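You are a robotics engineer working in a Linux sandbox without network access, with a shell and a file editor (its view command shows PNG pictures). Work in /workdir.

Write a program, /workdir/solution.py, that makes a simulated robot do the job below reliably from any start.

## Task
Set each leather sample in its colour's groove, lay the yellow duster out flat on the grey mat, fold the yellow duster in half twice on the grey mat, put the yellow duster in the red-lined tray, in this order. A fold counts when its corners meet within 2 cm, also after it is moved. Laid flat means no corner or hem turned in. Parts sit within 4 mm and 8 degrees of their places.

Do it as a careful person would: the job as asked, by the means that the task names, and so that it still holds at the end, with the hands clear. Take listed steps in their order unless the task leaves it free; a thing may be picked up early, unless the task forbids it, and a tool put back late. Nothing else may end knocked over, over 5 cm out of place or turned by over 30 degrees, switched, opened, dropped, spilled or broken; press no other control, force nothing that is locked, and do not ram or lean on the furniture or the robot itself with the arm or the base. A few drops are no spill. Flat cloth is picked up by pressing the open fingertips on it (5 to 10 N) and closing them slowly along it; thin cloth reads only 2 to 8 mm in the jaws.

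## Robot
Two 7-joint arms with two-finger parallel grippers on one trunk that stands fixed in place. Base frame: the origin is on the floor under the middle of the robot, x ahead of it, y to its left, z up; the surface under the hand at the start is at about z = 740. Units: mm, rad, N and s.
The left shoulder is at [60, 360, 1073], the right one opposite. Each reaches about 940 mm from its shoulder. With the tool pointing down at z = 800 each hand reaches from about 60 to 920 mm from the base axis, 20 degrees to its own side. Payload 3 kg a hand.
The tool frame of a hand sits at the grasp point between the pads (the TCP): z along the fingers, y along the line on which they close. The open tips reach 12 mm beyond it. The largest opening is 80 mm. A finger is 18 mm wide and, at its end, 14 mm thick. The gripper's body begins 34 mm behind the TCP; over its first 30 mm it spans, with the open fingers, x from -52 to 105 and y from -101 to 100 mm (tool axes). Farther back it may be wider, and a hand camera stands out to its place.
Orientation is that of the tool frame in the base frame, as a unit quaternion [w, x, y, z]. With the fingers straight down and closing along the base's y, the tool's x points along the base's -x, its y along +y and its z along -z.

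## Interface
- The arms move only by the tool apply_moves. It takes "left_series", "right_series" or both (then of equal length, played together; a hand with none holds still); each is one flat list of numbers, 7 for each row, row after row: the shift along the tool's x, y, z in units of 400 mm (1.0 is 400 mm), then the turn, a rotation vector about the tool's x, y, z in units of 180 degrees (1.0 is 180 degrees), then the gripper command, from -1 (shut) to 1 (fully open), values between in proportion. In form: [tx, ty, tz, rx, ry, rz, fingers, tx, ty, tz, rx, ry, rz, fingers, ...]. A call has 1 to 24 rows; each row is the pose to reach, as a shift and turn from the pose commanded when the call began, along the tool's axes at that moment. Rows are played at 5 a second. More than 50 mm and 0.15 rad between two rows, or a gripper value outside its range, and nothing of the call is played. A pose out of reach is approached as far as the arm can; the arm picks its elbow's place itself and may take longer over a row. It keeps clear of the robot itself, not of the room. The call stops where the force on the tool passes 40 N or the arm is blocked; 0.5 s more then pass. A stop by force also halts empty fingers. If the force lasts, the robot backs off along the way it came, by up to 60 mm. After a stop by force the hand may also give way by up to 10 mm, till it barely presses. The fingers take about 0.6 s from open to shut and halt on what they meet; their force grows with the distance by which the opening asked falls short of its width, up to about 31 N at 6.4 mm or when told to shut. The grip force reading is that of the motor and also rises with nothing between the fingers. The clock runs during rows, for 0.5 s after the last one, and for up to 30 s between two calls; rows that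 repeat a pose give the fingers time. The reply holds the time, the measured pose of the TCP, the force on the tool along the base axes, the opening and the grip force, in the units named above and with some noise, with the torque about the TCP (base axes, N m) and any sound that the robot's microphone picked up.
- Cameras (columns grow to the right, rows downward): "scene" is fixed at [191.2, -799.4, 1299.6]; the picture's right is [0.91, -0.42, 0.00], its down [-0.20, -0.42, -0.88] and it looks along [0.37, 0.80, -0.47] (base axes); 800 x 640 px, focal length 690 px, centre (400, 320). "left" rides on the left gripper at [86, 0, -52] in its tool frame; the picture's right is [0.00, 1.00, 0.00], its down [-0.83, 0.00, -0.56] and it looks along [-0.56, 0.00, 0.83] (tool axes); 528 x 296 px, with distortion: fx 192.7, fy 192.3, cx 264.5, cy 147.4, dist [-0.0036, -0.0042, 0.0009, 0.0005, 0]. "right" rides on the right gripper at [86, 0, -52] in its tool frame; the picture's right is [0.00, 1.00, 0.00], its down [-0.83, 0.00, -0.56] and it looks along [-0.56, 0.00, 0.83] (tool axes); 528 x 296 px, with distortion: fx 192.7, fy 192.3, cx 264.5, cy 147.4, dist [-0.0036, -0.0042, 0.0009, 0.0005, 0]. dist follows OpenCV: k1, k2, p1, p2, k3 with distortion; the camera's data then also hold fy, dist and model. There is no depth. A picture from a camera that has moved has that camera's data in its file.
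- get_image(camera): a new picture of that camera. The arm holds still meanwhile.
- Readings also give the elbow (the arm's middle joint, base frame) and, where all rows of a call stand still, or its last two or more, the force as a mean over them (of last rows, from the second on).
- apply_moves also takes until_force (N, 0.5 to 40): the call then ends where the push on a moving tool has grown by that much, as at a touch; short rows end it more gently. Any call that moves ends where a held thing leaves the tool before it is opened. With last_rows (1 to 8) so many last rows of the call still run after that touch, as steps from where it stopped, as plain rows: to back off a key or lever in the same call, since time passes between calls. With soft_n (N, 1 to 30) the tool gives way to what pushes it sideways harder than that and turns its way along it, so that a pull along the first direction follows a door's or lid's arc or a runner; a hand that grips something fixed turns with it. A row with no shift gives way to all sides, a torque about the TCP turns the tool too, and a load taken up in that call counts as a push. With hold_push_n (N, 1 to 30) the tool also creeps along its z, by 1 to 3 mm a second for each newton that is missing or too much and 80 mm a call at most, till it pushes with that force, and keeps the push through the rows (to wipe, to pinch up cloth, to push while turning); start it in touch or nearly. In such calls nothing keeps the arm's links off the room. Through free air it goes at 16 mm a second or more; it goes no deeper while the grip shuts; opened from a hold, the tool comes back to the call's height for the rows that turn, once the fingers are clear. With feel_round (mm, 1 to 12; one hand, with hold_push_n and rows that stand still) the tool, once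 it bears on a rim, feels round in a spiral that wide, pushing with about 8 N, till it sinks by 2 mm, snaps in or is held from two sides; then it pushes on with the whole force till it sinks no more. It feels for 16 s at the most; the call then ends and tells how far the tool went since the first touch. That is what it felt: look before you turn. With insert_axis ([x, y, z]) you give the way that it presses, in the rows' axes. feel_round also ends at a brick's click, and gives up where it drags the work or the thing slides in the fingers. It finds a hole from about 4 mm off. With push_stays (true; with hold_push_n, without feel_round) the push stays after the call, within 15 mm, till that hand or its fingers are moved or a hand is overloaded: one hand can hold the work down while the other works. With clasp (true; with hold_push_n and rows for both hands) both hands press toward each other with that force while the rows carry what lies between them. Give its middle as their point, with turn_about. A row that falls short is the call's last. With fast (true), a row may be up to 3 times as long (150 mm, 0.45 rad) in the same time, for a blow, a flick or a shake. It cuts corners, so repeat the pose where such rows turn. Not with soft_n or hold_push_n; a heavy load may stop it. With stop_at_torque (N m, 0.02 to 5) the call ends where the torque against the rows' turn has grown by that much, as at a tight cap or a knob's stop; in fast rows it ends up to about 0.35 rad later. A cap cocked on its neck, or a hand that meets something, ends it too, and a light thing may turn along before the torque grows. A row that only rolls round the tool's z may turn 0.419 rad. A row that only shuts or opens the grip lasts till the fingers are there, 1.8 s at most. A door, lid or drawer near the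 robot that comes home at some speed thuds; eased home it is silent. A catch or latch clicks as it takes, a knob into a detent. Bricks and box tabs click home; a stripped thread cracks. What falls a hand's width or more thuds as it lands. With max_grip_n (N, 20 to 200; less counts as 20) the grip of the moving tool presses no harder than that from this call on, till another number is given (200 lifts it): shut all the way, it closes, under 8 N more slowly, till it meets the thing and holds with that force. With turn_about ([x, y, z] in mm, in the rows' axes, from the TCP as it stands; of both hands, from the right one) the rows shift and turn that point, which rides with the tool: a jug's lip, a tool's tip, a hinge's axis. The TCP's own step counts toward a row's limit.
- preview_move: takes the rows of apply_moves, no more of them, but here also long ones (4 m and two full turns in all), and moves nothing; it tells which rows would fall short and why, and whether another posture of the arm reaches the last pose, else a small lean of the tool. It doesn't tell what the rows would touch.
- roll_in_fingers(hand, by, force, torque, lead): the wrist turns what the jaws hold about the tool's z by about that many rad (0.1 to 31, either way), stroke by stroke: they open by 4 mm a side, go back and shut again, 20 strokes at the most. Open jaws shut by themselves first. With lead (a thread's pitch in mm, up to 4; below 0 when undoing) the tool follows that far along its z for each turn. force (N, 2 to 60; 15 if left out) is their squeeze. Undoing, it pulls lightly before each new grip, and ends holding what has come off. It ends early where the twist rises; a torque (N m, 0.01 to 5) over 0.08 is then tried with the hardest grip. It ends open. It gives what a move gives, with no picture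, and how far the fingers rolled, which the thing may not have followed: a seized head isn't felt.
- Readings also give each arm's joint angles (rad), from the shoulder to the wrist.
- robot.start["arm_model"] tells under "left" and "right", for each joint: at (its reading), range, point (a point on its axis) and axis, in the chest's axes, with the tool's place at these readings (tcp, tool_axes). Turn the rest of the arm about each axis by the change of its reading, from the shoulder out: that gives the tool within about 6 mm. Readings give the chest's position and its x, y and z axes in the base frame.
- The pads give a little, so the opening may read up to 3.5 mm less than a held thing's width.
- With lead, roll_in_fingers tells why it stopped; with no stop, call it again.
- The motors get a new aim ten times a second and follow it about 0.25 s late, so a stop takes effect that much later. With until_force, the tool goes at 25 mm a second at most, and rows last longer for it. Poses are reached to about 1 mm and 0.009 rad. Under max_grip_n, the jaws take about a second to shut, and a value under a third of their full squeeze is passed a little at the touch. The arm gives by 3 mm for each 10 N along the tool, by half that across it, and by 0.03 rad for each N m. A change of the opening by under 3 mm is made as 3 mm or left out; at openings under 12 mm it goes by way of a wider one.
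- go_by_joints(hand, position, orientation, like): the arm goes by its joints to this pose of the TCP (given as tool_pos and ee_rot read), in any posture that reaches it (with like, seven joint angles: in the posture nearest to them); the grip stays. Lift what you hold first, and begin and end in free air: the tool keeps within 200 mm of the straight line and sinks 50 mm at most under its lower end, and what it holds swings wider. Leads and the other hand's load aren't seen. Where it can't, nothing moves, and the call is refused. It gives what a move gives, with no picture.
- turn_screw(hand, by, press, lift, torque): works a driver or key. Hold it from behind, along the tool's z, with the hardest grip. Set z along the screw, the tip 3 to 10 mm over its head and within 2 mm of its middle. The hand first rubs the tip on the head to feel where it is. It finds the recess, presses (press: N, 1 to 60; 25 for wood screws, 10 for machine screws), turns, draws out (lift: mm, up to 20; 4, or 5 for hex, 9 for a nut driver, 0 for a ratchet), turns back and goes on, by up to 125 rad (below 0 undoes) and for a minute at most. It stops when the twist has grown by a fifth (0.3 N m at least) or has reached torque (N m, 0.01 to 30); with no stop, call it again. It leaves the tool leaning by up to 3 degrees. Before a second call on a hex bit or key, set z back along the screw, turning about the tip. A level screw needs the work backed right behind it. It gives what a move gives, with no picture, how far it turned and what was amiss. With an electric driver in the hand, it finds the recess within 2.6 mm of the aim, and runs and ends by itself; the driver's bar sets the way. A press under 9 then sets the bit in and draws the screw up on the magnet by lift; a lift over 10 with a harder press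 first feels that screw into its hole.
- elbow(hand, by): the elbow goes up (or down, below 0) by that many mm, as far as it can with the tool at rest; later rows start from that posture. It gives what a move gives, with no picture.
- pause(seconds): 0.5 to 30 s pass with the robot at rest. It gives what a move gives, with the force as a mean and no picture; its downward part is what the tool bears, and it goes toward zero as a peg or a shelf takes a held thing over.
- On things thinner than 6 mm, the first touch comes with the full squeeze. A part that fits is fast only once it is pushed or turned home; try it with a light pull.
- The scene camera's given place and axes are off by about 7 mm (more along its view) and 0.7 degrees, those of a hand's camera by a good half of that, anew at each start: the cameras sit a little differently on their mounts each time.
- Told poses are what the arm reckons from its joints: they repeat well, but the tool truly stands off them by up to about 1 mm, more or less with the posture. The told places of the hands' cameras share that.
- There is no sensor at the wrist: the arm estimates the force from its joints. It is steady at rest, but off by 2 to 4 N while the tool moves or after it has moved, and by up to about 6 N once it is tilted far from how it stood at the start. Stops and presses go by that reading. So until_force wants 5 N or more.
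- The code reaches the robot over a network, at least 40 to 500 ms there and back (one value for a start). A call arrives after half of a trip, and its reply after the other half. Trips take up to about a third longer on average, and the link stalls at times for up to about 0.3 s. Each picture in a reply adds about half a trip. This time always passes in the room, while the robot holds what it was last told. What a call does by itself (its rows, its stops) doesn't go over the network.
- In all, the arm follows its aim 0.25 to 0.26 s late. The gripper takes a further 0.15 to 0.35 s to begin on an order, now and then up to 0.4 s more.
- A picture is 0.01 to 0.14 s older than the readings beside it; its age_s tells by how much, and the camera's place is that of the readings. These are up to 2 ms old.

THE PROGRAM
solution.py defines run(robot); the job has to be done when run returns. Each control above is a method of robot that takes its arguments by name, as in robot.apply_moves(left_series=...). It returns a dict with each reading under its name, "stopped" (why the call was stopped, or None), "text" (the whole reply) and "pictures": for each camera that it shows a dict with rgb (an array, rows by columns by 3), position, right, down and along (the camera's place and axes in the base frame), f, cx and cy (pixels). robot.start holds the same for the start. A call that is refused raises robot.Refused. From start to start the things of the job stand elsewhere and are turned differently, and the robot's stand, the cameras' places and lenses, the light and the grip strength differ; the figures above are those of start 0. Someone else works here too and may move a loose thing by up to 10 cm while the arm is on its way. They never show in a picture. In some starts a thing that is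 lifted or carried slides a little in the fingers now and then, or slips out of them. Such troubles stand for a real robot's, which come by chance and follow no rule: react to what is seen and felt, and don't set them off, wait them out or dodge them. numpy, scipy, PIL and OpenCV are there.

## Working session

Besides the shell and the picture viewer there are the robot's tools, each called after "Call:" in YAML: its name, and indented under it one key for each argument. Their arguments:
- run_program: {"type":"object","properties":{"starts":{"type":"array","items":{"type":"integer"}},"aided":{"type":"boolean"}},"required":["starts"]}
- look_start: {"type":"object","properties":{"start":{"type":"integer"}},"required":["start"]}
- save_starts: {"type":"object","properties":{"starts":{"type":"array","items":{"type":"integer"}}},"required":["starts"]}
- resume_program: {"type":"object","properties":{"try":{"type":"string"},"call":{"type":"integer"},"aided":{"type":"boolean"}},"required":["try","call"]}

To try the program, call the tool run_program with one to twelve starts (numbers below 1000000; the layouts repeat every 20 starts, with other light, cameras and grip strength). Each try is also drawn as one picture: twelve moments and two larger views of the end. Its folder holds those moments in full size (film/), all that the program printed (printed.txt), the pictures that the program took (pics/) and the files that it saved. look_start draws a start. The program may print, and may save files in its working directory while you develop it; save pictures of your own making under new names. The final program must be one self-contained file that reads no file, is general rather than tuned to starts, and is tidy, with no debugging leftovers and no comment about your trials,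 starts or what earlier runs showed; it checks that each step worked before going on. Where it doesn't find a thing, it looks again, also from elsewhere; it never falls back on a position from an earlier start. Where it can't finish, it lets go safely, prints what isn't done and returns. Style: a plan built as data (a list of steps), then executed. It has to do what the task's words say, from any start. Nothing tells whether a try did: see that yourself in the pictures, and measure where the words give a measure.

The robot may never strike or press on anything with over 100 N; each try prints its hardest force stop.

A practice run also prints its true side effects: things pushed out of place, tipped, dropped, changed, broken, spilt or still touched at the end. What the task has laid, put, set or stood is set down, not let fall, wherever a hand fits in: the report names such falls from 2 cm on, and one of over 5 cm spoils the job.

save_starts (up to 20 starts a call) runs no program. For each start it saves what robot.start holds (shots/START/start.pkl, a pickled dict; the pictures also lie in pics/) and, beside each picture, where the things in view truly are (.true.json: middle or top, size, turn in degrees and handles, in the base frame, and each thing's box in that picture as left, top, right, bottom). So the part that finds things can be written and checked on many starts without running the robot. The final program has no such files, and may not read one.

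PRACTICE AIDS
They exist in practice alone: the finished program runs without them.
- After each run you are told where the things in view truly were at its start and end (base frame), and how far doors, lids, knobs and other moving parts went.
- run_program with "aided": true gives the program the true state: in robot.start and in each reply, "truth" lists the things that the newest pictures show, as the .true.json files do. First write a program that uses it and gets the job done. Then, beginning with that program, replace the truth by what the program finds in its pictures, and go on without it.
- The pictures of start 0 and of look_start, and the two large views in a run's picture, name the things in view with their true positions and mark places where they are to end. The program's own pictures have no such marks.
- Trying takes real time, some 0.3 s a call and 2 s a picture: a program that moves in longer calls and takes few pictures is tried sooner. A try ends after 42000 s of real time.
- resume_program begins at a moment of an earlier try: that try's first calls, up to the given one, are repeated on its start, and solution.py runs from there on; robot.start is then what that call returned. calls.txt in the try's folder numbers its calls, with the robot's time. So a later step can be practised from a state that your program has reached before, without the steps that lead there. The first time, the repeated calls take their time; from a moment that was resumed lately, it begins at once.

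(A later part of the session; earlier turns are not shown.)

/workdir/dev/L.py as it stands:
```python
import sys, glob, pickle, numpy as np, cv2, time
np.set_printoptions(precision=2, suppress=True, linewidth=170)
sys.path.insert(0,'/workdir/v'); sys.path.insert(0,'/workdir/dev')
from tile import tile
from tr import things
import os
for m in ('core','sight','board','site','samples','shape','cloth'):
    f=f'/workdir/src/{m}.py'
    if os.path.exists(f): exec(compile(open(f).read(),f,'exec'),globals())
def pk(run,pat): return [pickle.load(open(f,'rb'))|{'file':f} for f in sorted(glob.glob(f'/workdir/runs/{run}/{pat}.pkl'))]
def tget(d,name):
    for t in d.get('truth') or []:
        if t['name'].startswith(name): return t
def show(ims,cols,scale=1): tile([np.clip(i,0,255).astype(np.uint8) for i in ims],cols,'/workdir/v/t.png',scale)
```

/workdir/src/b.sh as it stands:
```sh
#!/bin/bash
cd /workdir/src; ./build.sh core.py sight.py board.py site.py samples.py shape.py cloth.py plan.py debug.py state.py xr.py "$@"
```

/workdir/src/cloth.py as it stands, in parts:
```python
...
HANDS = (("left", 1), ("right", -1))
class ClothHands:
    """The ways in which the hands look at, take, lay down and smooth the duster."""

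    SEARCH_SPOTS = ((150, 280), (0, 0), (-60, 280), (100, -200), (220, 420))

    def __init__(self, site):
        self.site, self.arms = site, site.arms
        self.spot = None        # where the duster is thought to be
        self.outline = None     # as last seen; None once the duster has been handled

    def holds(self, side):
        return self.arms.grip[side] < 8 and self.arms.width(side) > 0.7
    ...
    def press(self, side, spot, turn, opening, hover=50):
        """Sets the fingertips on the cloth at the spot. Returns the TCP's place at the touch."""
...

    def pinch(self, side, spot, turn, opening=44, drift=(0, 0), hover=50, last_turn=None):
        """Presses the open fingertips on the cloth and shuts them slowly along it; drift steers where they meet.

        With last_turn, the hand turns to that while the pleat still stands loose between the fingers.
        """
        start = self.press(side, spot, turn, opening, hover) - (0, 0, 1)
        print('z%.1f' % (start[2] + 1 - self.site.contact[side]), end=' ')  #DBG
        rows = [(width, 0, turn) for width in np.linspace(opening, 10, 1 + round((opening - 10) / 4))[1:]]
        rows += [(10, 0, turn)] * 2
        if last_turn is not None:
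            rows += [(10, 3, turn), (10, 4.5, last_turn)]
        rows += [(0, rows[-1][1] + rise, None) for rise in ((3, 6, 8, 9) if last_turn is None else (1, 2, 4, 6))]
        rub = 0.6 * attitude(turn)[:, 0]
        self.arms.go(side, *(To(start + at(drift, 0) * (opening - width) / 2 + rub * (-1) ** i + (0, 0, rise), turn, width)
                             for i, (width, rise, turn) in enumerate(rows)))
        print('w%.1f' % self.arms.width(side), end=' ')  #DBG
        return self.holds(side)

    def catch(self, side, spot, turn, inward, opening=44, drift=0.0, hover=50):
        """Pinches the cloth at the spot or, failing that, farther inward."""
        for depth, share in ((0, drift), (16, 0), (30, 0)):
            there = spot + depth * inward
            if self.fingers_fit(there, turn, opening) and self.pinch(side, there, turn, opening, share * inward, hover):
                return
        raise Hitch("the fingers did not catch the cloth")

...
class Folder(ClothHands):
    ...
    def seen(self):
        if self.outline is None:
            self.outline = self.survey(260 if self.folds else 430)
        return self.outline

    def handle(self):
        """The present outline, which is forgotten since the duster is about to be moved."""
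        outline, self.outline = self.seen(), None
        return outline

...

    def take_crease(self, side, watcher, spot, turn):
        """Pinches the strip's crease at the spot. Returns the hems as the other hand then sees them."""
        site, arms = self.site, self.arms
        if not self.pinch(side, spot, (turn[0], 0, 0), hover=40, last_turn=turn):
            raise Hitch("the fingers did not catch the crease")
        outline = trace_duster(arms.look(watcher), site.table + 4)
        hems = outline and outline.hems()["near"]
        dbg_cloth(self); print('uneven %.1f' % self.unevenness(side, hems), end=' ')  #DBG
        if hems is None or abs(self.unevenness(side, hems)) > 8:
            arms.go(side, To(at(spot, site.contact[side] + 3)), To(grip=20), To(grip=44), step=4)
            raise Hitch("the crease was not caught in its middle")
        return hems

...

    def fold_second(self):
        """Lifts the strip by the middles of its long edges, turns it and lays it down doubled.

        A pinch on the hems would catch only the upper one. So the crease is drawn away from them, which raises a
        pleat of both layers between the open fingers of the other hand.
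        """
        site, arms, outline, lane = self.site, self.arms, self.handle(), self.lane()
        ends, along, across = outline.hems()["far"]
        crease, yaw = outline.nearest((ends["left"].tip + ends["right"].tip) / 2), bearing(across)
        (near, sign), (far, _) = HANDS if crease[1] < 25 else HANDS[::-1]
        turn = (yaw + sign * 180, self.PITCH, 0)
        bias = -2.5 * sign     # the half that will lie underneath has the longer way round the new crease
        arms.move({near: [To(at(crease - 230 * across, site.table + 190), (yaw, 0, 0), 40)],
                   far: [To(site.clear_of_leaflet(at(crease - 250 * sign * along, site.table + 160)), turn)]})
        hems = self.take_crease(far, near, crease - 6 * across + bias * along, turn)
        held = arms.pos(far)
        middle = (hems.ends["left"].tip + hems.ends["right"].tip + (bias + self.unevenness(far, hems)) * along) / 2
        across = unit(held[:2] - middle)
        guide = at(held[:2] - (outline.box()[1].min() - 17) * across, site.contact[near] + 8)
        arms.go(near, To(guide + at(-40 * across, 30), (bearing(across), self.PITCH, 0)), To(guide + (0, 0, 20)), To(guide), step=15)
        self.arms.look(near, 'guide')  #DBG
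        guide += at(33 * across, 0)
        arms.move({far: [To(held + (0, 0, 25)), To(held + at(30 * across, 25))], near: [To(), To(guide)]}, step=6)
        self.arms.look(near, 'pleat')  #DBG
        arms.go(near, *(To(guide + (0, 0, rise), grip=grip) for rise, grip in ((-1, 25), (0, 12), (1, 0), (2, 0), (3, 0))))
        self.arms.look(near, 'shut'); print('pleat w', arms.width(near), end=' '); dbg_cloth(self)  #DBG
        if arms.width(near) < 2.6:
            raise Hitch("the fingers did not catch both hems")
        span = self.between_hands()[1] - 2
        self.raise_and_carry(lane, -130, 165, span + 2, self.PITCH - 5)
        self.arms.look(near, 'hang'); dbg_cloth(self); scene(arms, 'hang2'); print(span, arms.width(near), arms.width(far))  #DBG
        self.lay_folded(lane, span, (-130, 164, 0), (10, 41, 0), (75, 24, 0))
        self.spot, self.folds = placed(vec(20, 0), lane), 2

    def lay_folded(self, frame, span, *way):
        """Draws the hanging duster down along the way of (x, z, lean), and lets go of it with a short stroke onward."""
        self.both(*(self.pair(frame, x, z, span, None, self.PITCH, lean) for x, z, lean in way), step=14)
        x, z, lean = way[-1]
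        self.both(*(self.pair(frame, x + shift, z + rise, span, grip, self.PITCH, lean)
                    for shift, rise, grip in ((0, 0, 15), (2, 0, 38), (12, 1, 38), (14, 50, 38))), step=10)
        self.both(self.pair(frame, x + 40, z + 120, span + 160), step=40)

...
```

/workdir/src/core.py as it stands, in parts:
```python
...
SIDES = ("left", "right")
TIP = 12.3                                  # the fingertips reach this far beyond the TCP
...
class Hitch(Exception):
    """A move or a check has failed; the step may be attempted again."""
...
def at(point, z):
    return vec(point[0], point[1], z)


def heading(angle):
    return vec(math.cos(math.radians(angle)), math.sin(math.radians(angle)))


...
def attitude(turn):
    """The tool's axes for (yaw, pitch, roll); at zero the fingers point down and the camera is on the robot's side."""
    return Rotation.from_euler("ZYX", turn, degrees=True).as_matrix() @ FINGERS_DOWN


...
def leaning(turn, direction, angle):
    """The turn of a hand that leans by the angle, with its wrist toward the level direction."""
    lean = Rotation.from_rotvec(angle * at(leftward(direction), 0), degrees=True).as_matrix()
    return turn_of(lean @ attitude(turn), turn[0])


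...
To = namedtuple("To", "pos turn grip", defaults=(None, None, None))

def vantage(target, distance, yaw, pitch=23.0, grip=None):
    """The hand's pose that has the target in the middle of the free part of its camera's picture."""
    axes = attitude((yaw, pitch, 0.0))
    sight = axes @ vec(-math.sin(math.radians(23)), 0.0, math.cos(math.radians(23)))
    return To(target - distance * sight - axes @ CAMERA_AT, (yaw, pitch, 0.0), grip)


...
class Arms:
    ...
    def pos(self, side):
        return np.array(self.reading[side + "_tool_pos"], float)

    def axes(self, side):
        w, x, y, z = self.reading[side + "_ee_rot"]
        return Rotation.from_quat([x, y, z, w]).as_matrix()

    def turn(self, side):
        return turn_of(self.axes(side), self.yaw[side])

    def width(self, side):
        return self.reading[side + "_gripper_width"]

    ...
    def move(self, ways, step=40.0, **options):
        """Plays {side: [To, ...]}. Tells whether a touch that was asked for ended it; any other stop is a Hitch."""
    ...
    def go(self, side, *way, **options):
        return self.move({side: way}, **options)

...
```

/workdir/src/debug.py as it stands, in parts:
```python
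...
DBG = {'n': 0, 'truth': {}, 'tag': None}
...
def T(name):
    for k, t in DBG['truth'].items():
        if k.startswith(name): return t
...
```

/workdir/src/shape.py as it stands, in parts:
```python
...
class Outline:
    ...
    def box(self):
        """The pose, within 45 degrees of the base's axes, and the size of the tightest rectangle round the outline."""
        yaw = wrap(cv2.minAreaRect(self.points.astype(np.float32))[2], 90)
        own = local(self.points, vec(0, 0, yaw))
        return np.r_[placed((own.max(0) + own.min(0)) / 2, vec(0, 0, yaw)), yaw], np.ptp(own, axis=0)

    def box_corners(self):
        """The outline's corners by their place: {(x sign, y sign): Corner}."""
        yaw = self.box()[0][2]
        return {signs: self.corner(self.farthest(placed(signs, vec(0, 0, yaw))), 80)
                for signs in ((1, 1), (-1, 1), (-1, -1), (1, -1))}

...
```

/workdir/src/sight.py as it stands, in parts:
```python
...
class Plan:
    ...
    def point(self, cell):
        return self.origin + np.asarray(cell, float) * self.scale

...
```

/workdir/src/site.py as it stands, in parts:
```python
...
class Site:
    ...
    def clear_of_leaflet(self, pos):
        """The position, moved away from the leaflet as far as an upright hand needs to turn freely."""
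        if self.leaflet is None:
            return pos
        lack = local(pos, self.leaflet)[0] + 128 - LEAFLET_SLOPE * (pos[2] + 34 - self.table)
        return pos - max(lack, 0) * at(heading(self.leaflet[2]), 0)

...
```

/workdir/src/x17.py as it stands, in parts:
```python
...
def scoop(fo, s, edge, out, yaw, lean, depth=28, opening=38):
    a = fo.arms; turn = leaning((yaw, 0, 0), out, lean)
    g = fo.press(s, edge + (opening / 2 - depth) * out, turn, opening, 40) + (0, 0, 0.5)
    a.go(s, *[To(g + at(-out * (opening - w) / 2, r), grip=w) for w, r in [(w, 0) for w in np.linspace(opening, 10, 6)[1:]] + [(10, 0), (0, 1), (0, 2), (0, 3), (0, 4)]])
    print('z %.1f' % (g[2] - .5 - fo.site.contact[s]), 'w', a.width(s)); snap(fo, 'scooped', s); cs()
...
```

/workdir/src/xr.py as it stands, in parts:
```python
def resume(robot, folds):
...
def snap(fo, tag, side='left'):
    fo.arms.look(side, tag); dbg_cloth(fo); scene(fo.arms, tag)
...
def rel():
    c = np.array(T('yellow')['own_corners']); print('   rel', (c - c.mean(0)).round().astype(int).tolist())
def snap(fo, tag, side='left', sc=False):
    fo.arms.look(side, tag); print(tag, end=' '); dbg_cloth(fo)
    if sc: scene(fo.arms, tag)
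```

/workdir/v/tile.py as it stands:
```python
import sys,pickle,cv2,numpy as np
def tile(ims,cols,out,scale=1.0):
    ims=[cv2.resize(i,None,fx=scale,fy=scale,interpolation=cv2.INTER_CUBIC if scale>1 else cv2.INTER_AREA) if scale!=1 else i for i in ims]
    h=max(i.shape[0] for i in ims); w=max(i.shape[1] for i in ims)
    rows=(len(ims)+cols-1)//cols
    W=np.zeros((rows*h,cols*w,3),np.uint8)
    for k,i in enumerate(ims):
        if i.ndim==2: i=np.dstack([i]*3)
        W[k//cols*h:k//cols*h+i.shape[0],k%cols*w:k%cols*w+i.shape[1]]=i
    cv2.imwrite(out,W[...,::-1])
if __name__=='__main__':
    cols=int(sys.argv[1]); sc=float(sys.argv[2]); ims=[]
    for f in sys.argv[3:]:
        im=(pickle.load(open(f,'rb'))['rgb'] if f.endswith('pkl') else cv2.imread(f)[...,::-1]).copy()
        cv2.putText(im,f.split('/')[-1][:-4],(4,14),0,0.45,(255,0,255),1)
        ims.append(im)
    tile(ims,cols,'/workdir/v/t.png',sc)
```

```bash
cd /workdir/src; cat plan.py site.py debug.py xr.py x10.py x12.py x15.py x16.py x17.py; cat state.py | cut -c1-300
```

```text
# ---------------------------------------------------------------- the plan

# A step's act is repeated, at most so many attempts, till its done holds; let_go frees the hands after a hitch.
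# A step that builds on the one before it goes back to that one if its result has been lost.
Step = namedtuple("Step", "goal done act let_go attempts builds_on", defaults=(False,))


def build_plan(site, sorter, folder):
    samples = len(GROOVE_APEXES)
    return [
        Step("find the grey mat", site.has_bearings, site.get_bearings, site.stand_back, 4),
        *(Step(f"set leather sample {count} of {samples} in its groove",
               partial(sorter.seated, count), sorter.set_next, sorter.let_go, 8) for count in range(1, samples + 1)),
        Step("lay the duster out flat on the mat", folder.is_flat, folder.spread, folder.let_go, 30),
        Step("fold the duster in half", partial(folder.is_folded, 1), folder.fold_first, folder.let_go, 8, True),
        Step("fold the duster in half again", partial(folder.is_folded, 2), folder.fold_second, folder.let_go, 7, True),
        Step("put the duster in the red-lined tray", folder.is_put_away, folder.put_away, folder.let_go, 6, True),
        Step("see that the samples still sit in their grooves", sorter.still_seated, sorter.set_next, sorter.let_go, 4),
    ]


def persist(action):
    """Carries out a move to safety, and takes it up again if it is stopped."""
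    for _ in range(3):
        try:
            return action()
        except Hitch as hitch:
            print(f"While letting go: {hitch}")


def execute(plan):
    """Works through the plan, and returns the steps that are not done."""
    left, index = [step.attempts for step in plan], 0
    while index < len(plan):
        step = plan[index]
        try:
            if step.done():
                index += 1
                continue
            if left[index] and step.builds_on and not plan[index - 1].done():
                index -= 1
                continue
            if left[index]:
                print('\n>>', step.goal[:28], end=': ')  #DBG
                step.act()
        except Hitch as hitch:
            print(f"Could not {step.goal} yet: {hitch}")
            persist(step.let_go)
        if not left[index]:
            break
        left[index] -= 1
    return plan[index:]


def run(robot):
    site = Site(robot)
    undone = execute(build_plan(site, Sorter(site), Folder(site)))
    persist(site.stand_back)
    for step in undone:
        print(f"Not done: {step.goal}")
    if not undone:
        print("The job is done.")


# ---------------------------------------------------------------- the workplace

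class Site:
    """The arms, and what is known of the table that they work on."""

    SURVEY_SPOTS = ((540, 0), (620, 150), (620, -150), (420, 150), (420, -150))

    def __init__(self, robot):
        self.arms = Arms(robot)
        self.table = 740.0
        self.mat = None
        self.leaflet = None
        self.board = None
        self.tray = None
        self.contact = {}       # each hand's TCP height when its fingertips touch the mat
        self.calibrated = False

    def point(self, x, y, z=None):
        """A point given in the mat's frame, with its height over the table."""
        return at(placed(vec(x, y), self.mat), self.table + (MAT_THICKNESS if z is None else z))

    def aside(self, side):
        """The way of a hand up and out to its own side."""
        here = self.arms.pos(side)
        rest = vec(400, (450 if side == "left" else -450) + (0 if self.mat is None else self.mat[1] / 2), self.table + 260)
        return [To(at(here, max(here[2], self.table + 130))), To(rest, (0, 0, 0))]

    def stand_back(self):
        """Raises both hands and takes them to their sides."""
        self.arms.move({side: self.aside(side) for side in SIDES})

    def has_bearings(self):
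        return self.calibrated

    def get_bearings(self):
        """Finds the mat, feels its height with each hand, and calibrates each hand's camera on its edges."""
        arms, poses = self.arms, []
        for side, other, sign in (("left", "right", -1), ("right", "left", 1)):
            arms.move({other: self.aside(other), side: [To(at(arms.pos(side), self.table + 300), grip=44)]})
            if self.mat is None:
                self.mat = self.search_mat(side)
            views = []
            for x, y, distance, yaw, pitch in ((0, 0, 450, 0, 23), (0, 0, 340, 90, 23), (70, 0, 300, 165, 23),
                                               (90, 20, 210, 90, 0), (110, 0, 210, 0, 0)):
                arms.go(side, vantage(self.point(x, sign * y), distance, sign * yaw, pitch))
                views.append(arms.look(side))
            arms.gain[side] = grey_gain(views[0], self.mat, self.point(0, 0)[2])
            self.feel_mat(side)
            views = [View(view.picture, np.zeros(6), arms.gain[side]) for view in views]
            try:
                pose, arms.mount[side] = calibrate(views, self.mat, self.contact[side] - TIP)
            except Hitch:
                self.mat = None
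                raise
            poses.append(pose)
            self.mat = np.mean(poses, axis=0)
            print(side, arms.mount[side].round(1), self.contact[side], end=" ")  #DBG
        self.table = np.mean(list(self.contact.values())) - TIP - MAT_THICKNESS
        self.calibrated = True

    def search_mat(self, side):
        for spot in self.SURVEY_SPOTS:
            self.arms.go(side, vantage(at(spot, self.table), 470, 0))
            pose = spot_mat(self.arms.look(side), self.table + MAT_THICKNESS)
            if pose is not None:
                return pose
        raise Hitch("the grey mat is not found")

    def feel_mat(self, side):
        spot, level = self.point(0, 40), self.table + MAT_THICKNESS + TIP
        self.arms.go(side, To(at(spot, level + 40), (0, 0, 0)), To(at(spot, level + 12)))
        self.contact[side] = self.arms.touch(side, spot, (0, 0, 0), level - 12, level + 6)[2]
        self.arms.go(side, To(at(spot, level + 100)))

    def clearance(self, pos, turn):
        """How far the hand's body stays in front of the leaflet at this pose."""
        if self.leaflet is None:
            return math.inf
        body = [(x, sign * y, -34) for x, y in ((-52, 25), (-30, 101), (30, 101), (108, 25)) for sign in (-1, 1)]
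        points = pos + np.array(body) @ attitude(turn).T
        own = local(points, self.leaflet)
        gaps = LEAFLET_SLOPE * (points[:, 2] - self.table) - own[:, 0]
        return gaps.min() if np.abs(own[:, 1]).min() < LEAFLET_HALF_WIDTH + 20 else math.inf

    def clear_of_leaflet(self, pos):
        """The position, moved away from the leaflet as far as an upright hand needs to turn freely."""
        if self.leaflet is None:
            return pos
        lack = local(pos, self.leaflet)[0] + 128 - LEAFLET_SLOPE * (pos[2] + 34 - self.table)
        return pos - max(lack, 0) * at(heading(self.leaflet[2]), 0)

    def travel(self, side, pose, height):
        """Takes a hand to the pose, rising to that height over the table first, and keeps it off the leaflet."""
        here = self.arms.pos(side)
        raised = at(here, max(here[2], self.table + height))
        over = at(pose.pos, max(pose.pos[2], self.table + height))
        self.arms.go(side, To(raised), To(self.clear_of_leaflet(raised)),
                     pose._replace(pos=self.clear_of_leaflet(over)), To(over), pose)
        if pose.pos[2] > self.table + 130:
            self.arms.untwist(side)


# ---------------------------------------------------------------- DEBUG
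import pickle, sys, base64, traceback, time as _time
_T0 = _time.time()
np.set_printoptions(precision=2, suppress=True, linewidth=200)
_look, _move = Arms.look, Arms.move
DBG = {'n': 0, 'truth': {}, 'tag': None}
def _note(r):
    for t in (r.get('truth') or []): DBG['truth'][t['name']] = t
def look(self, side, tag=None):
    r = self.robot.get_image(camera=side); _note(r)
    p = r['pictures'][side]; d = dict(p)
    d['reading'] = {k: v for k, v in self.reading.items() if k not in ('pictures', 'text', 'truth')}
    d['truth'] = r.get('truth'); d['mount'] = self.mount[side]; d['gain'] = self.gain[side]; d['side'] = side; d['grip'] = self.grip[side]
    f = sys._getframe(1)
    while f.f_code.co_name in ('look_from', 'look_down', 'survey', 'glance', 'seen', 'handle'): f = f.f_back
    name = '%03d_%s_%s' % (DBG['n'], side[0], tag or f.f_code.co_name.strip('<>')); DBG['n'] += 1
    pickle.dump(d, open(name + '.pkl', 'wb'))
    v = View(p, self.mount[side], self.gain[side]); v.name = name
    return v
def move(self, ways, *a, **k):
    try:
        r = _move(self, ways, *a, **k)
        for sd, w in ways.items():
            p = [x.pos for x in w if x.pos is not None]
            if not r and p and length(p[-1] - self.pos(sd)) > 12: print('SHORT', sd, sys._getframe(2).f_code.co_name, p[-1].round(), self.pos(sd).round(), self.reading['text'][:0])
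        return r
    except Hitch as e:
        f = sys._getframe(1); st = []
        while f and len(st) < 4: st.append(f'{f.f_code.co_name}:{f.f_lineno}'); f = f.f_back
        print('STOP', self.reading['time_s'], st, str(e)[:110]); raise
    finally:
        _note(self.reading)
Arms.look, Arms.move = look, move
def T(name):
    for k, t in DBG['truth'].items():
        if k.startswith(name): return t
NAMES = ('tan', 'black', 'red l', 'teal', 'brown', 'silver', 'pink')
def tpose(n):
    t = T(NAMES[n]); return t and np.r_[placed(vec(-4.1, 0), vec(*t['centre'][:2], t['yaw'])), t['yaw']]
def dbg_board():
    B = T('grooved'); bp = vec(*B['centre'][:2], B['yaw'])
    for n in range(7):
        t = T(NAMES[n])
        if t: print(NAMES[n][:3], (local(tpose(n), bp) - (GROOVE_APEXES[n], 0)).round(1), wrap(t['yaw'] - B['yaw']), t['tilt'], t['foot_top_z'][1] - B['foot_top_z'][1], end=' | ')
    print()
def ckpt(tag, *objs):
    a = objs[0].arms; a.wait()
    skip = ('arms', 'site', 'robot', 'reading', 'sorter')
    st = [{k: (('Board', tuple(v)) if isinstance(v, Board) else v) for k, v in vars(o).items() if k not in skip} for o in (a,) + objs]
    pickle.dump({'t': a.reading['time_s'], 'st': st, 'pos': np.r_[a.pos('left'), a.pos('right')], 'only': False}, open(f'ck_{tag}.state', 'wb'))
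def restore(blob, *objs):
    a = objs[0].arms; a.wait()
    for c in pickle.loads(base64.b64decode(blob)):
        if length(c['pos'] - np.r_[a.pos('left'), a.pos('right')]) < 1.0 or c['only']:
            for o, s in zip((a,) + objs, c['st']):
                for k, v in s.items(): setattr(o, k, Board(*v[1]) if isinstance(v, tuple) and len(v) and isinstance(v[0], str) and v[0] == 'Board' else v)
            return
def dbg_corner(tip):
    c = np.array(T('yellow')['own_corners']); d = np.linalg.norm(c[:, :2] - tip, axis=1)
    return '#%d:%.0f' % (d.argmin(), d.min())
def dbg_cloth(f, o=None):
    t = T('yellow'); c = np.array(t['own_corners'])
    g = sorted(round(length(c[i] - c[j])) for i, j in ((0, 3), (1, 2), (0, 1), (2, 3), (0, 2), (1, 3)))
    s = '[%d t%.0f open %.2f' % (DBG['n'] - 1, f.arms.reading['time_s'], t['lies_open'])
    if o is not None:
        s += ' cov %.2f' % o.cover
        if o.cover > 0.7 or f.folds: s += ' box %d %d@%d,%d dent %.0f fl %s' % (*o.box()[1], *local(o.box()[0], f.site.mat), o.dent(), ' '.join('%.0f' % k.flaw for k in o.box_corners().values()))
    if t['lies_open'] > 0.9 or f.folds: s += ' z ' + ' '.join('%d' % (z - 742) for z in c[:, 2])
    if f.folds: s += ' gaps ' + ' '.join(map(str, g[:2] if g[-1] > 200 else g))
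    print(s + ']')
def quick(robot):
    _note(robot.start)
    site = Site(robot); fo = Folder(site)
    site.arms.move({s: site.aside(s) for s in SIDES}); site.arms.go('left', vantage(vec(540, 100, 740), 470, 0, grip=44)); v = site.arms.look('left')
    m = T('grey mat'); site.mat = vec(*m['top'][:2], wrap(m['yaw'], 90)); site.contact = {'left': 754.1, 'right': 754.1}
    site.arms.gain['left'] = grey_gain(v, site.mat, 742)
    B = T('grooved'); site.board = vec(*B['centre'][:2], B['yaw']); t = T('red-lined'); site.tray = vec(*t['centre'][:2], wrap(t['yaw'], 90))
    return site, fo
def scene(a, tag):
    r = a.robot.get_image(camera='scene'); _note(r); cv2.imwrite('sc_%s.png' % tag, np.asarray(r['pictures']['scene']['rgb'])[..., ::-1])
    c = np.array(T('yellow')['own_corners']); s = [x for x in SIDES if a.grip[x] < 8]
def resume(robot, folds):
    _note(robot.start)
    site = Site(robot); fo = Folder(site); a = site.arms
    key = np.r_[robot.start['time_s'], a.pos('left')]
    CAL = min(CALS, key=lambda c: np.abs(np.array(c['times']) - key).sum(1).min())
    for s in SIDES: a.mount[s], a.gain[s] = map(np.array, CAL[s])
    DBG['truth'].update(CAL['truth']); a.look('left')
    m = T('grey mat'); site.mat = vec(*m['top'][:2], wrap(m['yaw'], 90)); site.contact = dict(CAL['contact']); site.calibrated = True
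    B = T('grooved'); site.board = vec(*B['centre'][:2], B['yaw']); t = T('red-lined'); site.tray = vec(*t['centre'][:2], wrap(t['yaw'], 90))
    fo.folds = folds; fo.spot = np.array(T('yellow')['own_corners']).mean(0)[:2]
    return site, fo, a
def snap(fo, tag, side='left'):
    fo.arms.look(side, tag); dbg_cloth(fo); scene(fo.arms, tag)
def gaps():
    c = np.array(T('yellow')['own_corners']); return sorted(round(length(c[i] - c[j])) for i, j in ((0, 3), (1, 2), (0, 1), (2, 3), (0, 2), (1, 3)))
def rel():
    c = np.array(T('yellow')['own_corners']); print('   rel', (c - c.mean(0)).round().astype(int).tolist())
def snap(fo, tag, side='left', sc=False):
    fo.arms.look(side, tag); print(tag, end=' '); dbg_cloth(fo)
    if sc: scene(fo.arms, tag)
def run(robot):
  try:
    _note(robot.start)
    site = Site(robot); fo = Folder(site); so = Sorter(site)
    plan = build_plan(site, so, fo)
    execute(plan[:1])
    B = T('grooved'); site.board = vec(*B['centre'][:2], B['yaw'])
    print(execute([s._replace(attempts=n) for s, n in zip(plan[8:12], (8, 1, 1, 1))])[:1] and 'UNDONE')
    c = np.array(T('yellow')['own_corners']); print(local(c, site.tray).round().tolist())
  except Exception as e: print(traceback.format_exc()[-400:])
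  print(site.arms.reading['time_s'], round(_time.time() - _T0))
def run(robot):
  try:
    site, fo, a = resume(robot, 1)
    fo.fold_second(); fo.seen(); rel()
    fo.put_away(); fo.seen(); rel()
  except Exception as e: print(traceback.format_exc()[-300:])
  print(robot.pause(seconds=0.5)['time_s'], round(_time.time() - _T0))
def cor(a, tag='p'):
    a.look('left', tag); return np.array(T('yellow')['own_corners']).astype(int)
def run(robot):
  try:
    site, fo, a = resume(robot, 1); a.move({'right': site.aside('right')})
    X, Y = vec(1, 0), vec(0, 1)
    for sgn, idx, lean in ((-1, (3, 2), 0.8), (1, (0, 1), 0.8)):
        c = cor(a, 'o'); out = sgn * Y; O, D = 52, 42
        tip = vec(c[list(idx), 0].max(), sgn * (sgn * c[list(idx), 1]).max())
        turn = leaning((0, 0, 0), out, lean)
        g = fo.press('left', tip + 16 * X + (O / 2 - D) * out, turn, O, hover=25) - (0, 0, 1)
        a.go('left', To(g)); a.wait()
        print('z%.1f' % (g[2] + 1 - site.contact['left']), a.reading['left_ft_force'], a.reading['left_torque'], (cor(a) - c).tolist())
        for ws in ((48, 44, 40, 36), (32, 28), (24, 20, 16, 12)):
            a.go('left', *[To(g + at(-out * (O - w) / 2 + 0.6 * X * (-1) ** i, 0), grip=w) for i, w in enumerate(ws)])
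            print(a.width('left'), a.reading['left_ft_force'], a.reading['left_torque'], (cor(a) - c).tolist())
        a.go('left', *[To(g + at(-out * O / 2, r), grip=0) for r in (2, 4, 5, 6)]); print(a.width('left'), (cor(a) - c).tolist())
        p = a.pos('left'); a.go('left', To(p + at(-20 * out + 10 * X, 40)), step=10); print(a.width('left'), (cor(a) - c).tolist())
        a.go('left', To(p), To(grip=20), To(p + at(22 * out, 2), grip=50), To(p + at(25 * out, 30)), step=10); print('off', (cor(a, 'o') - c).tolist())
  except Exception as e: print(traceback.format_exc()[-200:])
def cs(): print('   ', np.array(T('yellow')['own_corners']).astype(int).tolist())
def tipto(p, turn, grip=None): return To(p - TIP * attitude(turn)[:, 2], turn, grip)
def scoop(fo, s, edge, out, yaw, lean, depth=28, opening=38):
    a = fo.arms; turn = leaning((yaw, 0, 0), out, lean)
    g = fo.press(s, edge + (opening / 2 - depth) * out, turn, opening, 40) - (0, 0, 1)
    a.go(s, *[To(g + at(-out * (opening - w) / 2, r), grip=w) for w, r in [(w, 0) for w in np.linspace(opening, 10, 6)[1:]] + [(10, 0), (0, 2), (0, 4), (0, 5), (0, 6)]])
    print('z %.1f' % (g[2] + 1 - fo.site.contact[s]), 'w', a.width(s)); snap(fo, 'scooped', s); cs()
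def run(robot):
  try:
    site, fo, a = resume(robot, 1)
    o = fo.handle(); c = o.box_corners(); cs(); yaw = o.box()[0][2]; X, Y = heading(yaw), leftward(heading(yaw))
    ins = {'left': 12 * X, 'right': -11 * X}; sx = {'left': -1, 'right': 1}; ya = {'left': yaw, 'right': yaw + 180}; D = 28
    a.move({'left': [To(at(o.middle - (150, 0), 880), (0, -15, 0), 40)], 'right': [To(at(o.middle + (160, -280), 920), (180, -15, 0), 40)]})
    p0 = {s: at(c[sx[s], -1].tip + ins[s] + D * Y, 750) for s in SIDES}; p1 = {s: at(c[sx[s], 1].tip + ins[s] - (D - 2) * Y, 752) for s in SIDES}
    scoop(fo, 'left', c[-1, -1].tip + ins['left'], -Y, yaw, 1.8)
    a.go('left', tipto(p0['left'] + (0, 0, 9), (yaw, -28, 0)), step=10)
    scoop(fo, 'right', c[1, -1].tip + ins['right'], -Y, yaw + 180, 1.8)
    def way(s, us): return [tipto(p0[s] + (p1[s] - p0[s]) * (1 - math.cos(math.pi * u)) / 2 + (0, 0, 95 * math.sin(math.pi * u)), (ya[s], -14 - 4 * math.sin(math.pi * u), 0)) for u in us]
    a.move({s: way(s, np.linspace(0, 0.5, 7)[1:]) for s in SIDES}, step=20)
    snap(fo, 'half', 'left', True); cs()
    a.move({s: way(s, np.linspace(0.5, 1, 7)[1:]) for s in SIDES}, step=20)
    snap(fo, 'down', 'left', True); cs()
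    a.move({s: [tipto(p1[s] + at(d * Y, z), (ya[s], -14, 0), g) for d, z, g in ((3, 1, 14), (10, 2, 30), (14, 2, 30), (50, 1, 30), (56, 40, 30))] for s in SIDES}, step=10)
    snap(fo, 'off', 'left', True); cs()
    a.move({s: [To(a.pos(s) + at(60 * sx[s] * X - 80 * Y, 100))] for s in SIDES})
    fo.spot, fo.folds = o.middle + 75 * Y, 2
    fo.seen(); rel()
  except Exception as e: print(traceback.format_exc()[-200:])
  print(robot.pause(seconds=0.5)['time_s'], round(_time.time() - _T0))
def cs(): print('   ', np.array(T('yellow')['own_corners']).astype(int).tolist())
def tipto(p, turn, grip=None): return To(p - TIP * attitude(turn)[:, 2], turn, grip)
def scoop(fo, s, edge, out, yaw, lean, depth=28, opening=38):
    a = fo.arms; turn = leaning((yaw, 0, 0), out, lean)
    g = fo.press(s, edge + (opening / 2 - depth) * out, turn, opening, 40) + (0, 0, 0.5)
    a.go(s, *[To(g + at(-out * (opening - w) / 2, r), grip=w) for w, r in [(w, 0) for w in np.linspace(opening, 10, 6)[1:]] + [(10, 0), (0, 1), (0, 2), (0, 3), (0, 4)]])
    print('z %.1f' % (g[2] - .5 - fo.site.contact[s]), 'w', a.width(s)); snap(fo, 'scooped', s); cs()
def run(robot):
  try:
    site, fo, a = resume(robot, 1)
    o = fo.handle(); ends, along, across = o.hems()['far']; lane = fo.lane(); cs()
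    crease = o.nearest((ends["left"].tip + ends["right"].tip) / 2); yaw = bearing(across); W = o.box()[1].min()
    a.move({'left': [To(at(crease - 230 * across, 800), (yaw, -13, 0), 80)], 'right': [To(at(crease - 150 * along, 900), (yaw + 90, 0, 0), 40)]})
    scoop(fo, 'right', crease, across, yaw + 90, 2, 20, 34)
    p = at(crease - 20 * across, 742); t = leaning((yaw + 90, 0, 0), across, 28)
    for d, z in ((12, 35), (35, 35), (35, 60), (60, 60), (60, 90)):
        a.go('right', tipto(p + at(d * across, z), t), step=8); snap(fo, 'up', 'left', True); cs()
  except Exception as e: print(traceback.format_exc()[-200:])
  print(robot.pause(seconds=0.5)['time_s'], round(_time.time() - _T0))
CALS = [{'left': ([6.479674949102, 0.23139052927941953, 6.187013216267695, -0.3797853521018129, -0.010713739809707155, 0.4631995380611265], [1.0238903681266336, 1.0151860104630885, 0.9631204044117647]), 'right': ([5.24251957403567, -0.5212242561256103, 6.065000116201436, 0.39608919820775146, -0.3168
```

```bash
cd /workdir; cat src/sight.py | sed -n 1,110p; cat dev/pv.py dev/hs.sh dev/zz.py; python3 dev/lay.py; ls runs | tail -20
```

```text
# ---------------------------------------------------------------- seeing: common tools

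class Plan:
    """A square top view of the level z, resampled from a picture; rows run along x and columns along y."""

    def __init__(self, view, middle, size, z, scale):
        self.scale = scale
        steps = np.arange(-size / 2, size / 2, scale)
        self.origin = np.asarray(middle[:2], float) + steps[0]
        self.xy = np.stack(np.meshgrid(middle[0] + steps, middle[1] + steps, indexing="ij"), -1)
        pixels = view.project(np.dstack([self.xy, np.full(self.xy.shape[:2], z)]))
        self.seen = view.shows(pixels)
        self.rgb = view.colours(pixels)

    def point(self, cell):
        return self.origin + np.asarray(cell, float) * self.scale

    def sample(self, image, points):
        cells = (np.asarray(points, float)[..., :2] - self.origin) / self.scale
        return ndimage.map_coordinates(np.asarray(image, np.float32), np.moveaxis(cells, -1, 0), order=1)

    def stencil(self, shape, yaw, reach):
        """The function shape, of points in a thing's own frame, as a filter kernel for that yaw."""
        steps = np.arange(-round(reach / self.scale), round(reach / self.scale) + 1) * self.scale
        grid = np.stack(np.meshgrid(steps, steps, indexing="ij"), -1)
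        return shape(local(grid, vec(0, 0, yaw))).astype(np.float32)

    def match(self, image, shape, reach, yaws):
        """For each cell, the best response of the image to the shape and the yaw that gives it."""
        image = np.asarray(image, np.float32)
        best, best_yaw = np.full(image.shape, -np.inf, np.float32), np.zeros(image.shape)
        for yaw in yaws:
            response = cv2.filter2D(image, -1, self.stencil(shape, yaw, reach), borderType=cv2.BORDER_CONSTANT)
            best_yaw[response > best] = yaw
            best = np.maximum(best, response)
        return best, best_yaw

    def peak(self, response, yaws):
        cell = np.unravel_index(np.argmax(response), response.shape)
        return np.r_[self.point(cell), yaws[cell]], float(response[cell])


def tones(rgb):
    """Logarithmic colours: lightness, red over green, and yellow over blue."""
    r, g, b = np.moveaxis(np.log(np.asarray(rgb, np.float32) + 8), -1, 0)
    return np.stack([(r + g + b) / 3, r - g, (r + g) / 2 - b], -1)


def softened(misfits):
    """Residuals for a least-squares fit that pays little heed to outliers."""
    return np.sign(misfits) * np.sqrt(np.log1p(misfits ** 2))


def share(mask):
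    return mask / max(mask.sum(), 1)


def square_distance(points, half):
    """Signed distance from a rectangle's outline, positive outside."""
    return np.max(np.abs(points) - half, axis=-1)


def square_outline(side, count, margin):
    """Points along a square's sides and the outward normal at each."""
    along = np.linspace(margin - side / 2, side / 2 - margin, count)
    normals = np.repeat([heading(angle) for angle in (0, 90, 180, 270)], count, axis=0)
    return normals * side / 2 + np.tile(along, 4)[:, None] * normals[:, ::-1] * (-1, 1), normals


def dark_edges(view, points, normals, reach, accept):
    """Finds the pixel near each point where the picture turns most from dark to light along the normal.

    accept judges the tones of the dark and the light side. Returns the indices of the points that have such an
    edge within reach (mm), and the edges' pixels.
    """
    start = view.project(points)
    across = view.project(points + np.c_[normals, np.zeros(len(normals))]) - start
    along = view.project(points + np.c_[-normals[:, 1], normals[:, 0], np.zeros(len(normals))]) - start
    along /= np.linalg.norm(along, axis=1, keepdims=True) + 1e-9
    across -= along * (across * along).sum(1, keepdims=True)
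    density = np.linalg.norm(across, axis=1, keepdims=True) + 1e-9
    across = across / density

    def strip(offsets):
        pixels = start[:, None] + offsets[..., None] * across[:, None]
        return pixels, sum(view.colours(pixels + k * along[:, None]) for k in (-1, 0, 1)) / 3

    offsets = np.linspace(-1, 1, 41) * (reach * np.minimum(density, 4) + 0.5)
    rise = (strip(offsets + 1.0)[1] - strip(offsets - 1.0)[1]).mean(-1)
    offset = np.take_along_axis(offsets, rise.argmax(1)[:, None], 1)
    for _ in range(2):
        pixels, colours = strip(offset + np.linspace(-2.5, 2.5, 11))
        dark, light = colours[:, :2].mean(1), colours[:, -2:].mean(1)
        filled = (colours.mean(-1) - dark.mean(-1)[:, None]) / np.maximum((light - dark).mean(-1), 1)[:, None]
        offset = offset + 2.75 * (1 - 2 * np.clip(filled, 0, 1).mean(1, keepdims=True))
    good = np.flatnonzero(view.shows(pixels).all(1) & accept(tones(dark), tones(light)))
    return good, (start + offset * across)[good]


# ---------------------------------------------------------------- the mat, and the cameras' mounts

MAT_SIDE = 390.0
MAT_THICKNESS = 2.0


def on_mat(points, mat):
    """Signed distance from the mat's outline, negative on the mat."""
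    return square_distance(local(points, mat), MAT_SIDE / 2)
# usage: pv.py cols RUN:n,n,n ... -> top views with the outline and true corners
from L import *
ims=[]
cols=int(sys.argv[1]); size=float(os.environ.get('S',640)); px=int(os.environ.get('P',320))
for a in sys.argv[2:]:
    run,ns=a.split(':')
    for n in ns.split(','):
        d=pk(run,'%03d_*'%int(n))[0]; v=View(d,d['mount'],d['gain']); t=tget(d,'yellow'); c=np.array(t['own_corners'])
        mid=c[:,:2].mean(0); pl=Plan(v,mid,size,744,size/px); im=np.clip(pl.rgb*pl.seen[...,None],0,255).astype(np.uint8)[::-1,::-1].copy()
        P=lambda p:(int(px-1-(p[1]-pl.origin[1])/pl.scale),int(px-1-(p[0]-pl.origin[0])/pl.scale))
        for i,q in enumerate(c): cv2.circle(im,P(q),3,(255,0,0),-1); cv2.putText(im,str(i),(P(q)[0]+4,P(q)[1]-3),0,0.45,(0,255,255),1)
        cv2.putText(im,'%s:%s %.2f'%(run.split('start')[1],n,t['lies_open']),(4,14),0,0.5,(255,60,255),1)
        ims.append(im)
show(ims,cols)
#!/bin/bash
# usage: hs.sh RUN n,n,n tag,tag,tag
set -e; rm -f /workdir/v/t.png
cd /workdir/dev; python3 hv.py ${C:-3} $1:$2; cp ../v/t.png ../v/t1.png; R=${R:-130} python3 sc.py 4 $1:$3; python3 -c "
import cv2,numpy as np
a=cv2.imread('../v/t1.png');b=cv2.imread('../v/t.png');w=max(a.shape[1],b.shape[1]);cv2.imwrite('../v/t.png',np.vstack([cv2.copyMakeBorder(i,0,0,0,w-i.shape[1],0) for i in (a,b)]))"
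# usage: zz.py cols RUN pattern -> zoomed crops round the fingers
from L import *
show([cv2.resize(np.asarray(d['rgb'])[186:296,174:354],None,fx=1.45,fy=1.45,interpolation=cv2.INTER_CUBIC) for r in sys.argv[3:] for d in pk(r,sys.argv[2])],int(sys.argv[1]))
0 mat [517.  60.] 0.0 board [[-168.0, -213.0], [-40.0, -217.0]] tray [[14.0, 203.0], [-185.0, 210.0]]
1 mat [567.  60.] 0.0 board [[-70.0, -221.0], [-198.0, -221.0]] tray [[3.0, 230.0], [-197.0, 230.0]]
2 mat [517.  10.] 0.0 board [[-174.0, -145.0], [-47.0, -165.0]] tray [[14.0, 198.0], [-185.0, 205.0]]
3 mat [567.  10.] 0.0 board [[-50.0, -211.0], [-178.0, -220.0]] tray [[-179.0, 206.0], [20.0, 213.0]]
4 mat [ 517. -140.] 0.0 board [[-55.0, -213.0], [-183.0, -219.0]] tray [[18.0, 223.0], [-182.0, 223.0]]
5 mat [567.  10.] 0.0 board [[-180.0, -118.0], [-53.0, -138.0]] tray [[-177.0, 198.0], [22.0, 205.0]]
6 mat [467. -90.] 0.0 board [[-76.0, -119.0], [-202.0, -142.0]] tray [[18.0, 194.0], [-182.0, 198.0]]
7 mat [467.  10.] 0.0 board [[-33.0, -220.0], [-161.0, -220.0]] tray [[8.0, 222.0], [-192.0, 226.0]]
8 mat [617.  10.] 0.0 board [[-76.0, -97.0], [-197.0, -138.0]] tray [[13.0, 227.0], [-187.0, 231.0]]
9 mat [467.  10.] 0.0 board [[-64.0, -214.0], [-192.0, -214.0]] tray [[18.0, 196.0], [-182.0, 200.0]]
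10 mat [467.  10.] 0.0 board [[-33.0, -212.0], [-161.0, -214.0]] tray [[1.0, 215.0], [-199.0, 215.0]]
11 mat [517. -40.] 0.0 board [[-183.0, -215.0], [-55.0, -221.0]] tray [[1.0, 231.0], [-199.0, 231.0]]
12 mat [467.  60.] 0.0 board [[-76.0, -99.0], [-199.0, -136.0]] tray [[-187.0, 213.0], [13.0, 227.0]]
13 mat [467. -40.] 0.0 board [[-153.0, -129.0], [-30.0, -162.0]] tray [[-5.0, 206.0], [-205.0, 220.0]]
14 mat [567. -90.] 0.0 board [[-73.0, -214.0], [-201.0, -223.0]] tray [[9.0, 197.0], [-191.0, 201.0]]
15 mat [567. -90.] 0.0 board [[-145.0, -217.0], [-17.0, -221.0]] tray [[13.0, 233.0], [-187.0, 233.0]]
16 mat [567. -40.] 0.0 board [[-179.0, -202.0], [-52.0, -222.0]] tray [[-4.0, 207.0], [-202.0, 231.0]]
17 mat [567.  10.] 0.0 board [[-83.0, -104.0], [-204.0, -145.0]] tray [[-177.0, 209.0], [22.0, 226.0]]
18 mat [567. -40.] 0.0 board [[-56.0, -214.0], [-184.0, -214.0]] tray [[-188.0, 225.0], [12.0, 229.0]]
19 mat [517.  60.] 0.0 board [[-140.0, -204.0], [-13.0, -222.0]] tray [[22.0, 210.0], [-178.0, 210.0]]
064_start10
065_start10
066_start10
067_start10
068_start10
069_start10
070_start10
071_start10
072_start10
073_start10
074_start10
075_start8
076_start10
077_start10
078_start10
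079_start10
080_start10
081_start10
082_start10
083_start10
```

```bash
cd /workdir; grep -n "^[A-Z_, ]* = " src/board.py src/samples.py | head -30; ls runs/081_start10 runs/083_start10 | head -70; cat dev/L.py dev/hv.py dev/sc.py
```

```text
src/board.py:6:ARC_RADIUS = 110.0
src/board.py:7:SAMPLE_HALF_LENGTH, SAMPLE_HALF_WIDTH, SAMPLE_HEIGHT = 43.0, 3.0, 10.0
src/board.py:8:GROOVE_HALF_SPAN, GROOVE_HALF_WIDTH, GROOVE_DEPTH = 44.5, 3.9, 5.0
src/board.py:9:GROOVE_APEXES = -78.5 + 25.0 * np.arange(7)
src/board.py:10:DOT_FROM_APEX = vec(7.5, -53.5)
src/board.py:11:BOARD_HALF_SIZE = vec(98, 64)
src/board.py:12:BOARD_HEIGHT = 13.0
src/board.py:13:LEAFLET_HALF_WIDTH, LEAFLET_SLOPE = 210.0, 0.73
src/board.py:14:TABLE_TONE, GROOVE_TONE = vec(-0.3, 0.06, 0.18), vec(-1.1, 0.05, 0.09)
src/samples.py:11:    HAND = "right"
src/samples.py:12:    SEARCH_SPOTS = ((-70, -290), (140, -290), (130, -60), (-70, -60), (140, -480), (-70, -480), (30, 120))
src/samples.py:13:    BITE = 4.0          # the fingertips' height over a held sample's underside
src/samples.py:14:    CARRY = 62.0        # the TCP's height over the table while a sample is carried
src/samples.py:15:    OPENING = 16.0
src/samples.py:16:    USUAL_LEAN, MOST_LEAN = 12, 20
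runs/081_start10:
000_l_resume.pkl
001_l_run.pkl
002_l_run.pkl
003_l_scooped.pkl
004_r_scooped.pkl
005_l_half.pkl
006_l_down.pkl
007_l_off.pkl
008_l_run.pkl
calls.txt
film
film.png
pics
printed.txt
sc_down.png
sc_half.png
sc_off.png
solution.py

runs/083_start10:
000_l_resume.pkl
001_l_o.pkl
002_l_p.pkl
003_l_p.pkl
004_l_p.pkl
005_l_p.pkl
006_l_p.pkl
007_l_p.pkl
008_l_o.pkl
009_l_o.pkl
010_l_p.pkl
011_l_p.pkl
012_l_p.pkl
013_l_p.pkl
014_l_p.pkl
015_l_p.pkl
016_l_o.pkl
calls.txt
film
film.png
pics
printed.txt
solution.py
import sys, glob, pickle, numpy as np, cv2, time
np.set_printoptions(precision=2, suppress=True, linewidth=170)
sys.path.insert(0,'/workdir/v'); sys.path.insert(0,'/workdir/dev')
from tile import tile
from tr import things
import os
for m in ('core','sight','board','site','samples','shape','cloth'):
    f=f'/workdir/src/{m}.py'
    if os.path.exists(f): exec(compile(open(f).read(),f,'exec'),globals())
def pk(run,pat): return [pickle.load(open(f,'rb'))|{'file':f} for f in sorted(glob.glob(f'/workdir/runs/{run}/{pat}.pkl'))]
def tget(d,name):
    for t in d.get('truth') or []:
        if t['name'].startswith(name): return t
def show(ims,cols,scale=1): tile([np.clip(i,0,255).astype(np.uint8) for i in ims],cols,'/workdir/v/t.png',scale)
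# usage: hv.py cols RUN:n,n -> raw hand pictures
from L import *
ims=[]
for a in sys.argv[2:]:
    run,ns=a.split(':')
    for n in ns.split(','):
        d=pk(run,'%03d_*'%int(n))[0]; im=np.asarray(d['rgb']).copy(); cv2.putText(im,d['file'].split('/')[-1][:-4],(4,14),0,0.5,(255,60,255),1); ims.append(im)
show(ims,int(sys.argv[1]))
# usage: sc.py cols RUN:tag,tag ... -> crops of scene pictures round the duster
from L import *
ims=[]
for a in sys.argv[2:]:
    run,ts=a.split(':')
    for t in ts.split(','):
        im=cv2.imread(f'/workdir/runs/{run}/sc_{t}.png')[...,::-1]
        f=im.astype(int); m=(f[...,0]-f[...,2]>70)&(f[...,1]-f[...,2]>55)
        lab,n=ndimage.label(m); k=1+np.argmax(np.bincount(lab.ravel())[1:]); ys,xs=np.nonzero(lab==k)
        R=int(os.environ.get('R',170)); cy,cx=np.clip(int((ys.min()+ys.max())/2),R,640-R),np.clip(int((xs.min()+xs.max())/2),R,800-R)
        c=cv2.resize(im[cy-R:cy+R,cx-R:cx+R].copy(),(340,340)); cv2.putText(c,run.split('start')[1]+' '+t,(4,14),0,0.5,(255,0,255),1); ims.append(c)
show(ims,int(sys.argv[1]))
```

```bash
cd /workdir/src; cp cloth.py cloth_v3.bak; python3 - <<'E'
s=open('cloth.py').read()
a=s.index('    def take_crease'); b=s.index('    def lay_folded')
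new='''    def fold_second(self):
        """Turns the strip's right half over like a page: one hand has both hems' corners, the other one the crease."""
        site, arms, outline = self.site, self.arms, self.handle()
        corners, yaw = outline.box_corners(), outline.box()[0][2]
        ahead, onward = heading(yaw), heading(yaw + 90)
        (near, sign), (far, _) = HANDS if outline.middle[1] < 0 else HANDS[::-1]
        hands = {near: (-1, yaw, 15), far: (1, yaw + sign * 180, 11)}
        starts, ends = ({side: corners[x, y].tip - x * inset * ahead for side, (x, _, inset) in hands.items()} for y in (-1, 1))
        arms.move({near: [To(at(starts[near] - 30 * ahead, site.table + 100), (yaw, 0, 0), 52)],
                   far: [To(site.clear_of_leaflet(at(outline.middle + 60 * ahead - (150 + sign * 250) * onward, site.table + 200)),
                            (hands[far][1], self.PITCH, 0), 52)]})
        self.scoop(near, starts[near], -onward, (yaw, 0, 0))
        snap(self, 'near', near); cs()  #DBG
        arms.go(near, tips_to(arms.tips(near) + (0, 0, 2), (yaw, self.PITCH - 4, 0)))
        self.scoop(far, starts[far], -onward, (hands[far][1], self.PITCH, 0))
        snap(self, 'far', far); cs()  #DBG
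        starts = {side: arms.tips(side) for side in SIDES}
        ends = {side: at(ends[side] - (self.DEPTH - P.get('over', 0)) * onward, site.table + 13) for side in SIDES}
        for part in (np.linspace(0, 90, 7)[1:], np.linspace(90, 180, 7)[1:]):
            arms.move({side: [tips_to(starts[side] + (ends[side] - starts[side]) * (1 - x) / 2 + (0, 0, 88 * z),
                                      (hands[side][1], self.PITCH - 2 - 3 * z, 0)) for x, z in map(heading, part)]
                       for side in SIDES}, step=20)
            snap(self, 'arc%d' % part[-1], near, True); cs(); print(arms.width(near), arms.width(far))  #DBG
        for stroke in P.get('rel', ([(6, -1, 14), (14, -2, 30), (25, -2, 52), (25.1, -2, 52)], [(28, 0, 52), (70, -1, 52), (72, 40, 52)])):
            arms.move({side: [tips_to(ends[side] + at(shift * onward, rise), (hands[side][1], self.PITCH - 2, 0), grip)
                              for shift, rise, grip in stroke] for side in SIDES}, step=8)
            snap(self, 'off%d' % stroke[-1][0], near, True); cs()  #DBG
        arms.move({side: [To(arms.pos(side) + at(30 * hands[side][0] * ahead - 80 * onward, 110))] for side in SIDES})
        self.spot, self.folds = outline.middle + 75 * onward, 2

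'''
s=s[:a]+new+s[b:]
s=s.replace('''    def catch(self,''','''    def scoop(self, side, edge, outward, turn):
        """Takes all layers at a point of their edge: one fingertip pins them, the other one pushes them up against it."""
        if not self.pinch(side, edge + (26 - self.DEPTH) * outward, leaning(turn, outward, 0.8), 52, -outward, 25):
            raise Hitch("the fingers did not catch the layers")

    def catch(self,''')
s=s.replace('''    SEARCH_SPOTS = ((150, 280)''','''    DEPTH = 42.0            # how far from its edge a scoop holds the cloth
    SEARCH_SPOTS = ((150, 280)''')
a=s.index('    def pinch('); b=s.index('        rub = 0.6')
s=s[:a]+'''    def pinch(self, side, spot, turn, opening=44, drift=(0, 0), hover=50):
        """Presses the open fingertips on the cloth and shuts them slowly along it; drift steers where they meet."""
        start = self.press(side, spot, turn, opening, hover) - (0, 0, 1)
        print('z%.1f' % (start[2] + 1 - self.site.contact[side]), end=' ')  #DBG
        rows = [(width, 0) for width in np.linspace(opening, 10, 1 + round((opening - 10) / 4))[1:]]
        rows += [(10, 0), (10, 0), (0, 3), (0, 6), (0, 8), (0, 9)]
'''+s[b:]
s=s.replace("for i, (width, rise, turn) in enumerate(rows)","for i, (width, rise) in enumerate(rows)")
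open('cloth.py','w').write(s)
s=open('core.py').read()
s=s.replace('''def vantage(''','''def tips_to(point, turn, grip=None):
    """The hand's pose that has the fingertips at the point."""
    return To(point - TIP * attitude(turn)[:, 2], turn, grip)


def vantage(''')
s=s.replace('''    def turn(self, side):''','''    def tips(self, side):
        return self.pos(side) + TIP * self.axes(side)[:, 2]

    def turn(self, side):''')
open('core.py','w').write(s)
open('xr.py','a').write('''def cs(): print('   ', str(np.array(T('yellow')['own_corners']).astype(int).tolist()).replace(', ', ' '))
P = {}
''')
E
cat > x18.py <<'E'
def run(robot):
  try:
    site, fo, a = resume(robot, 1); cs()
    fo.fold_second(); fo.seen(); rel()
  except Exception as e: print(traceback.format_exc()[-300:])
  print(robot.pause(seconds=0.5)['time_s'], round(_time.time() - _T0))
E
./b.sh x18.py
```

```text
built
```

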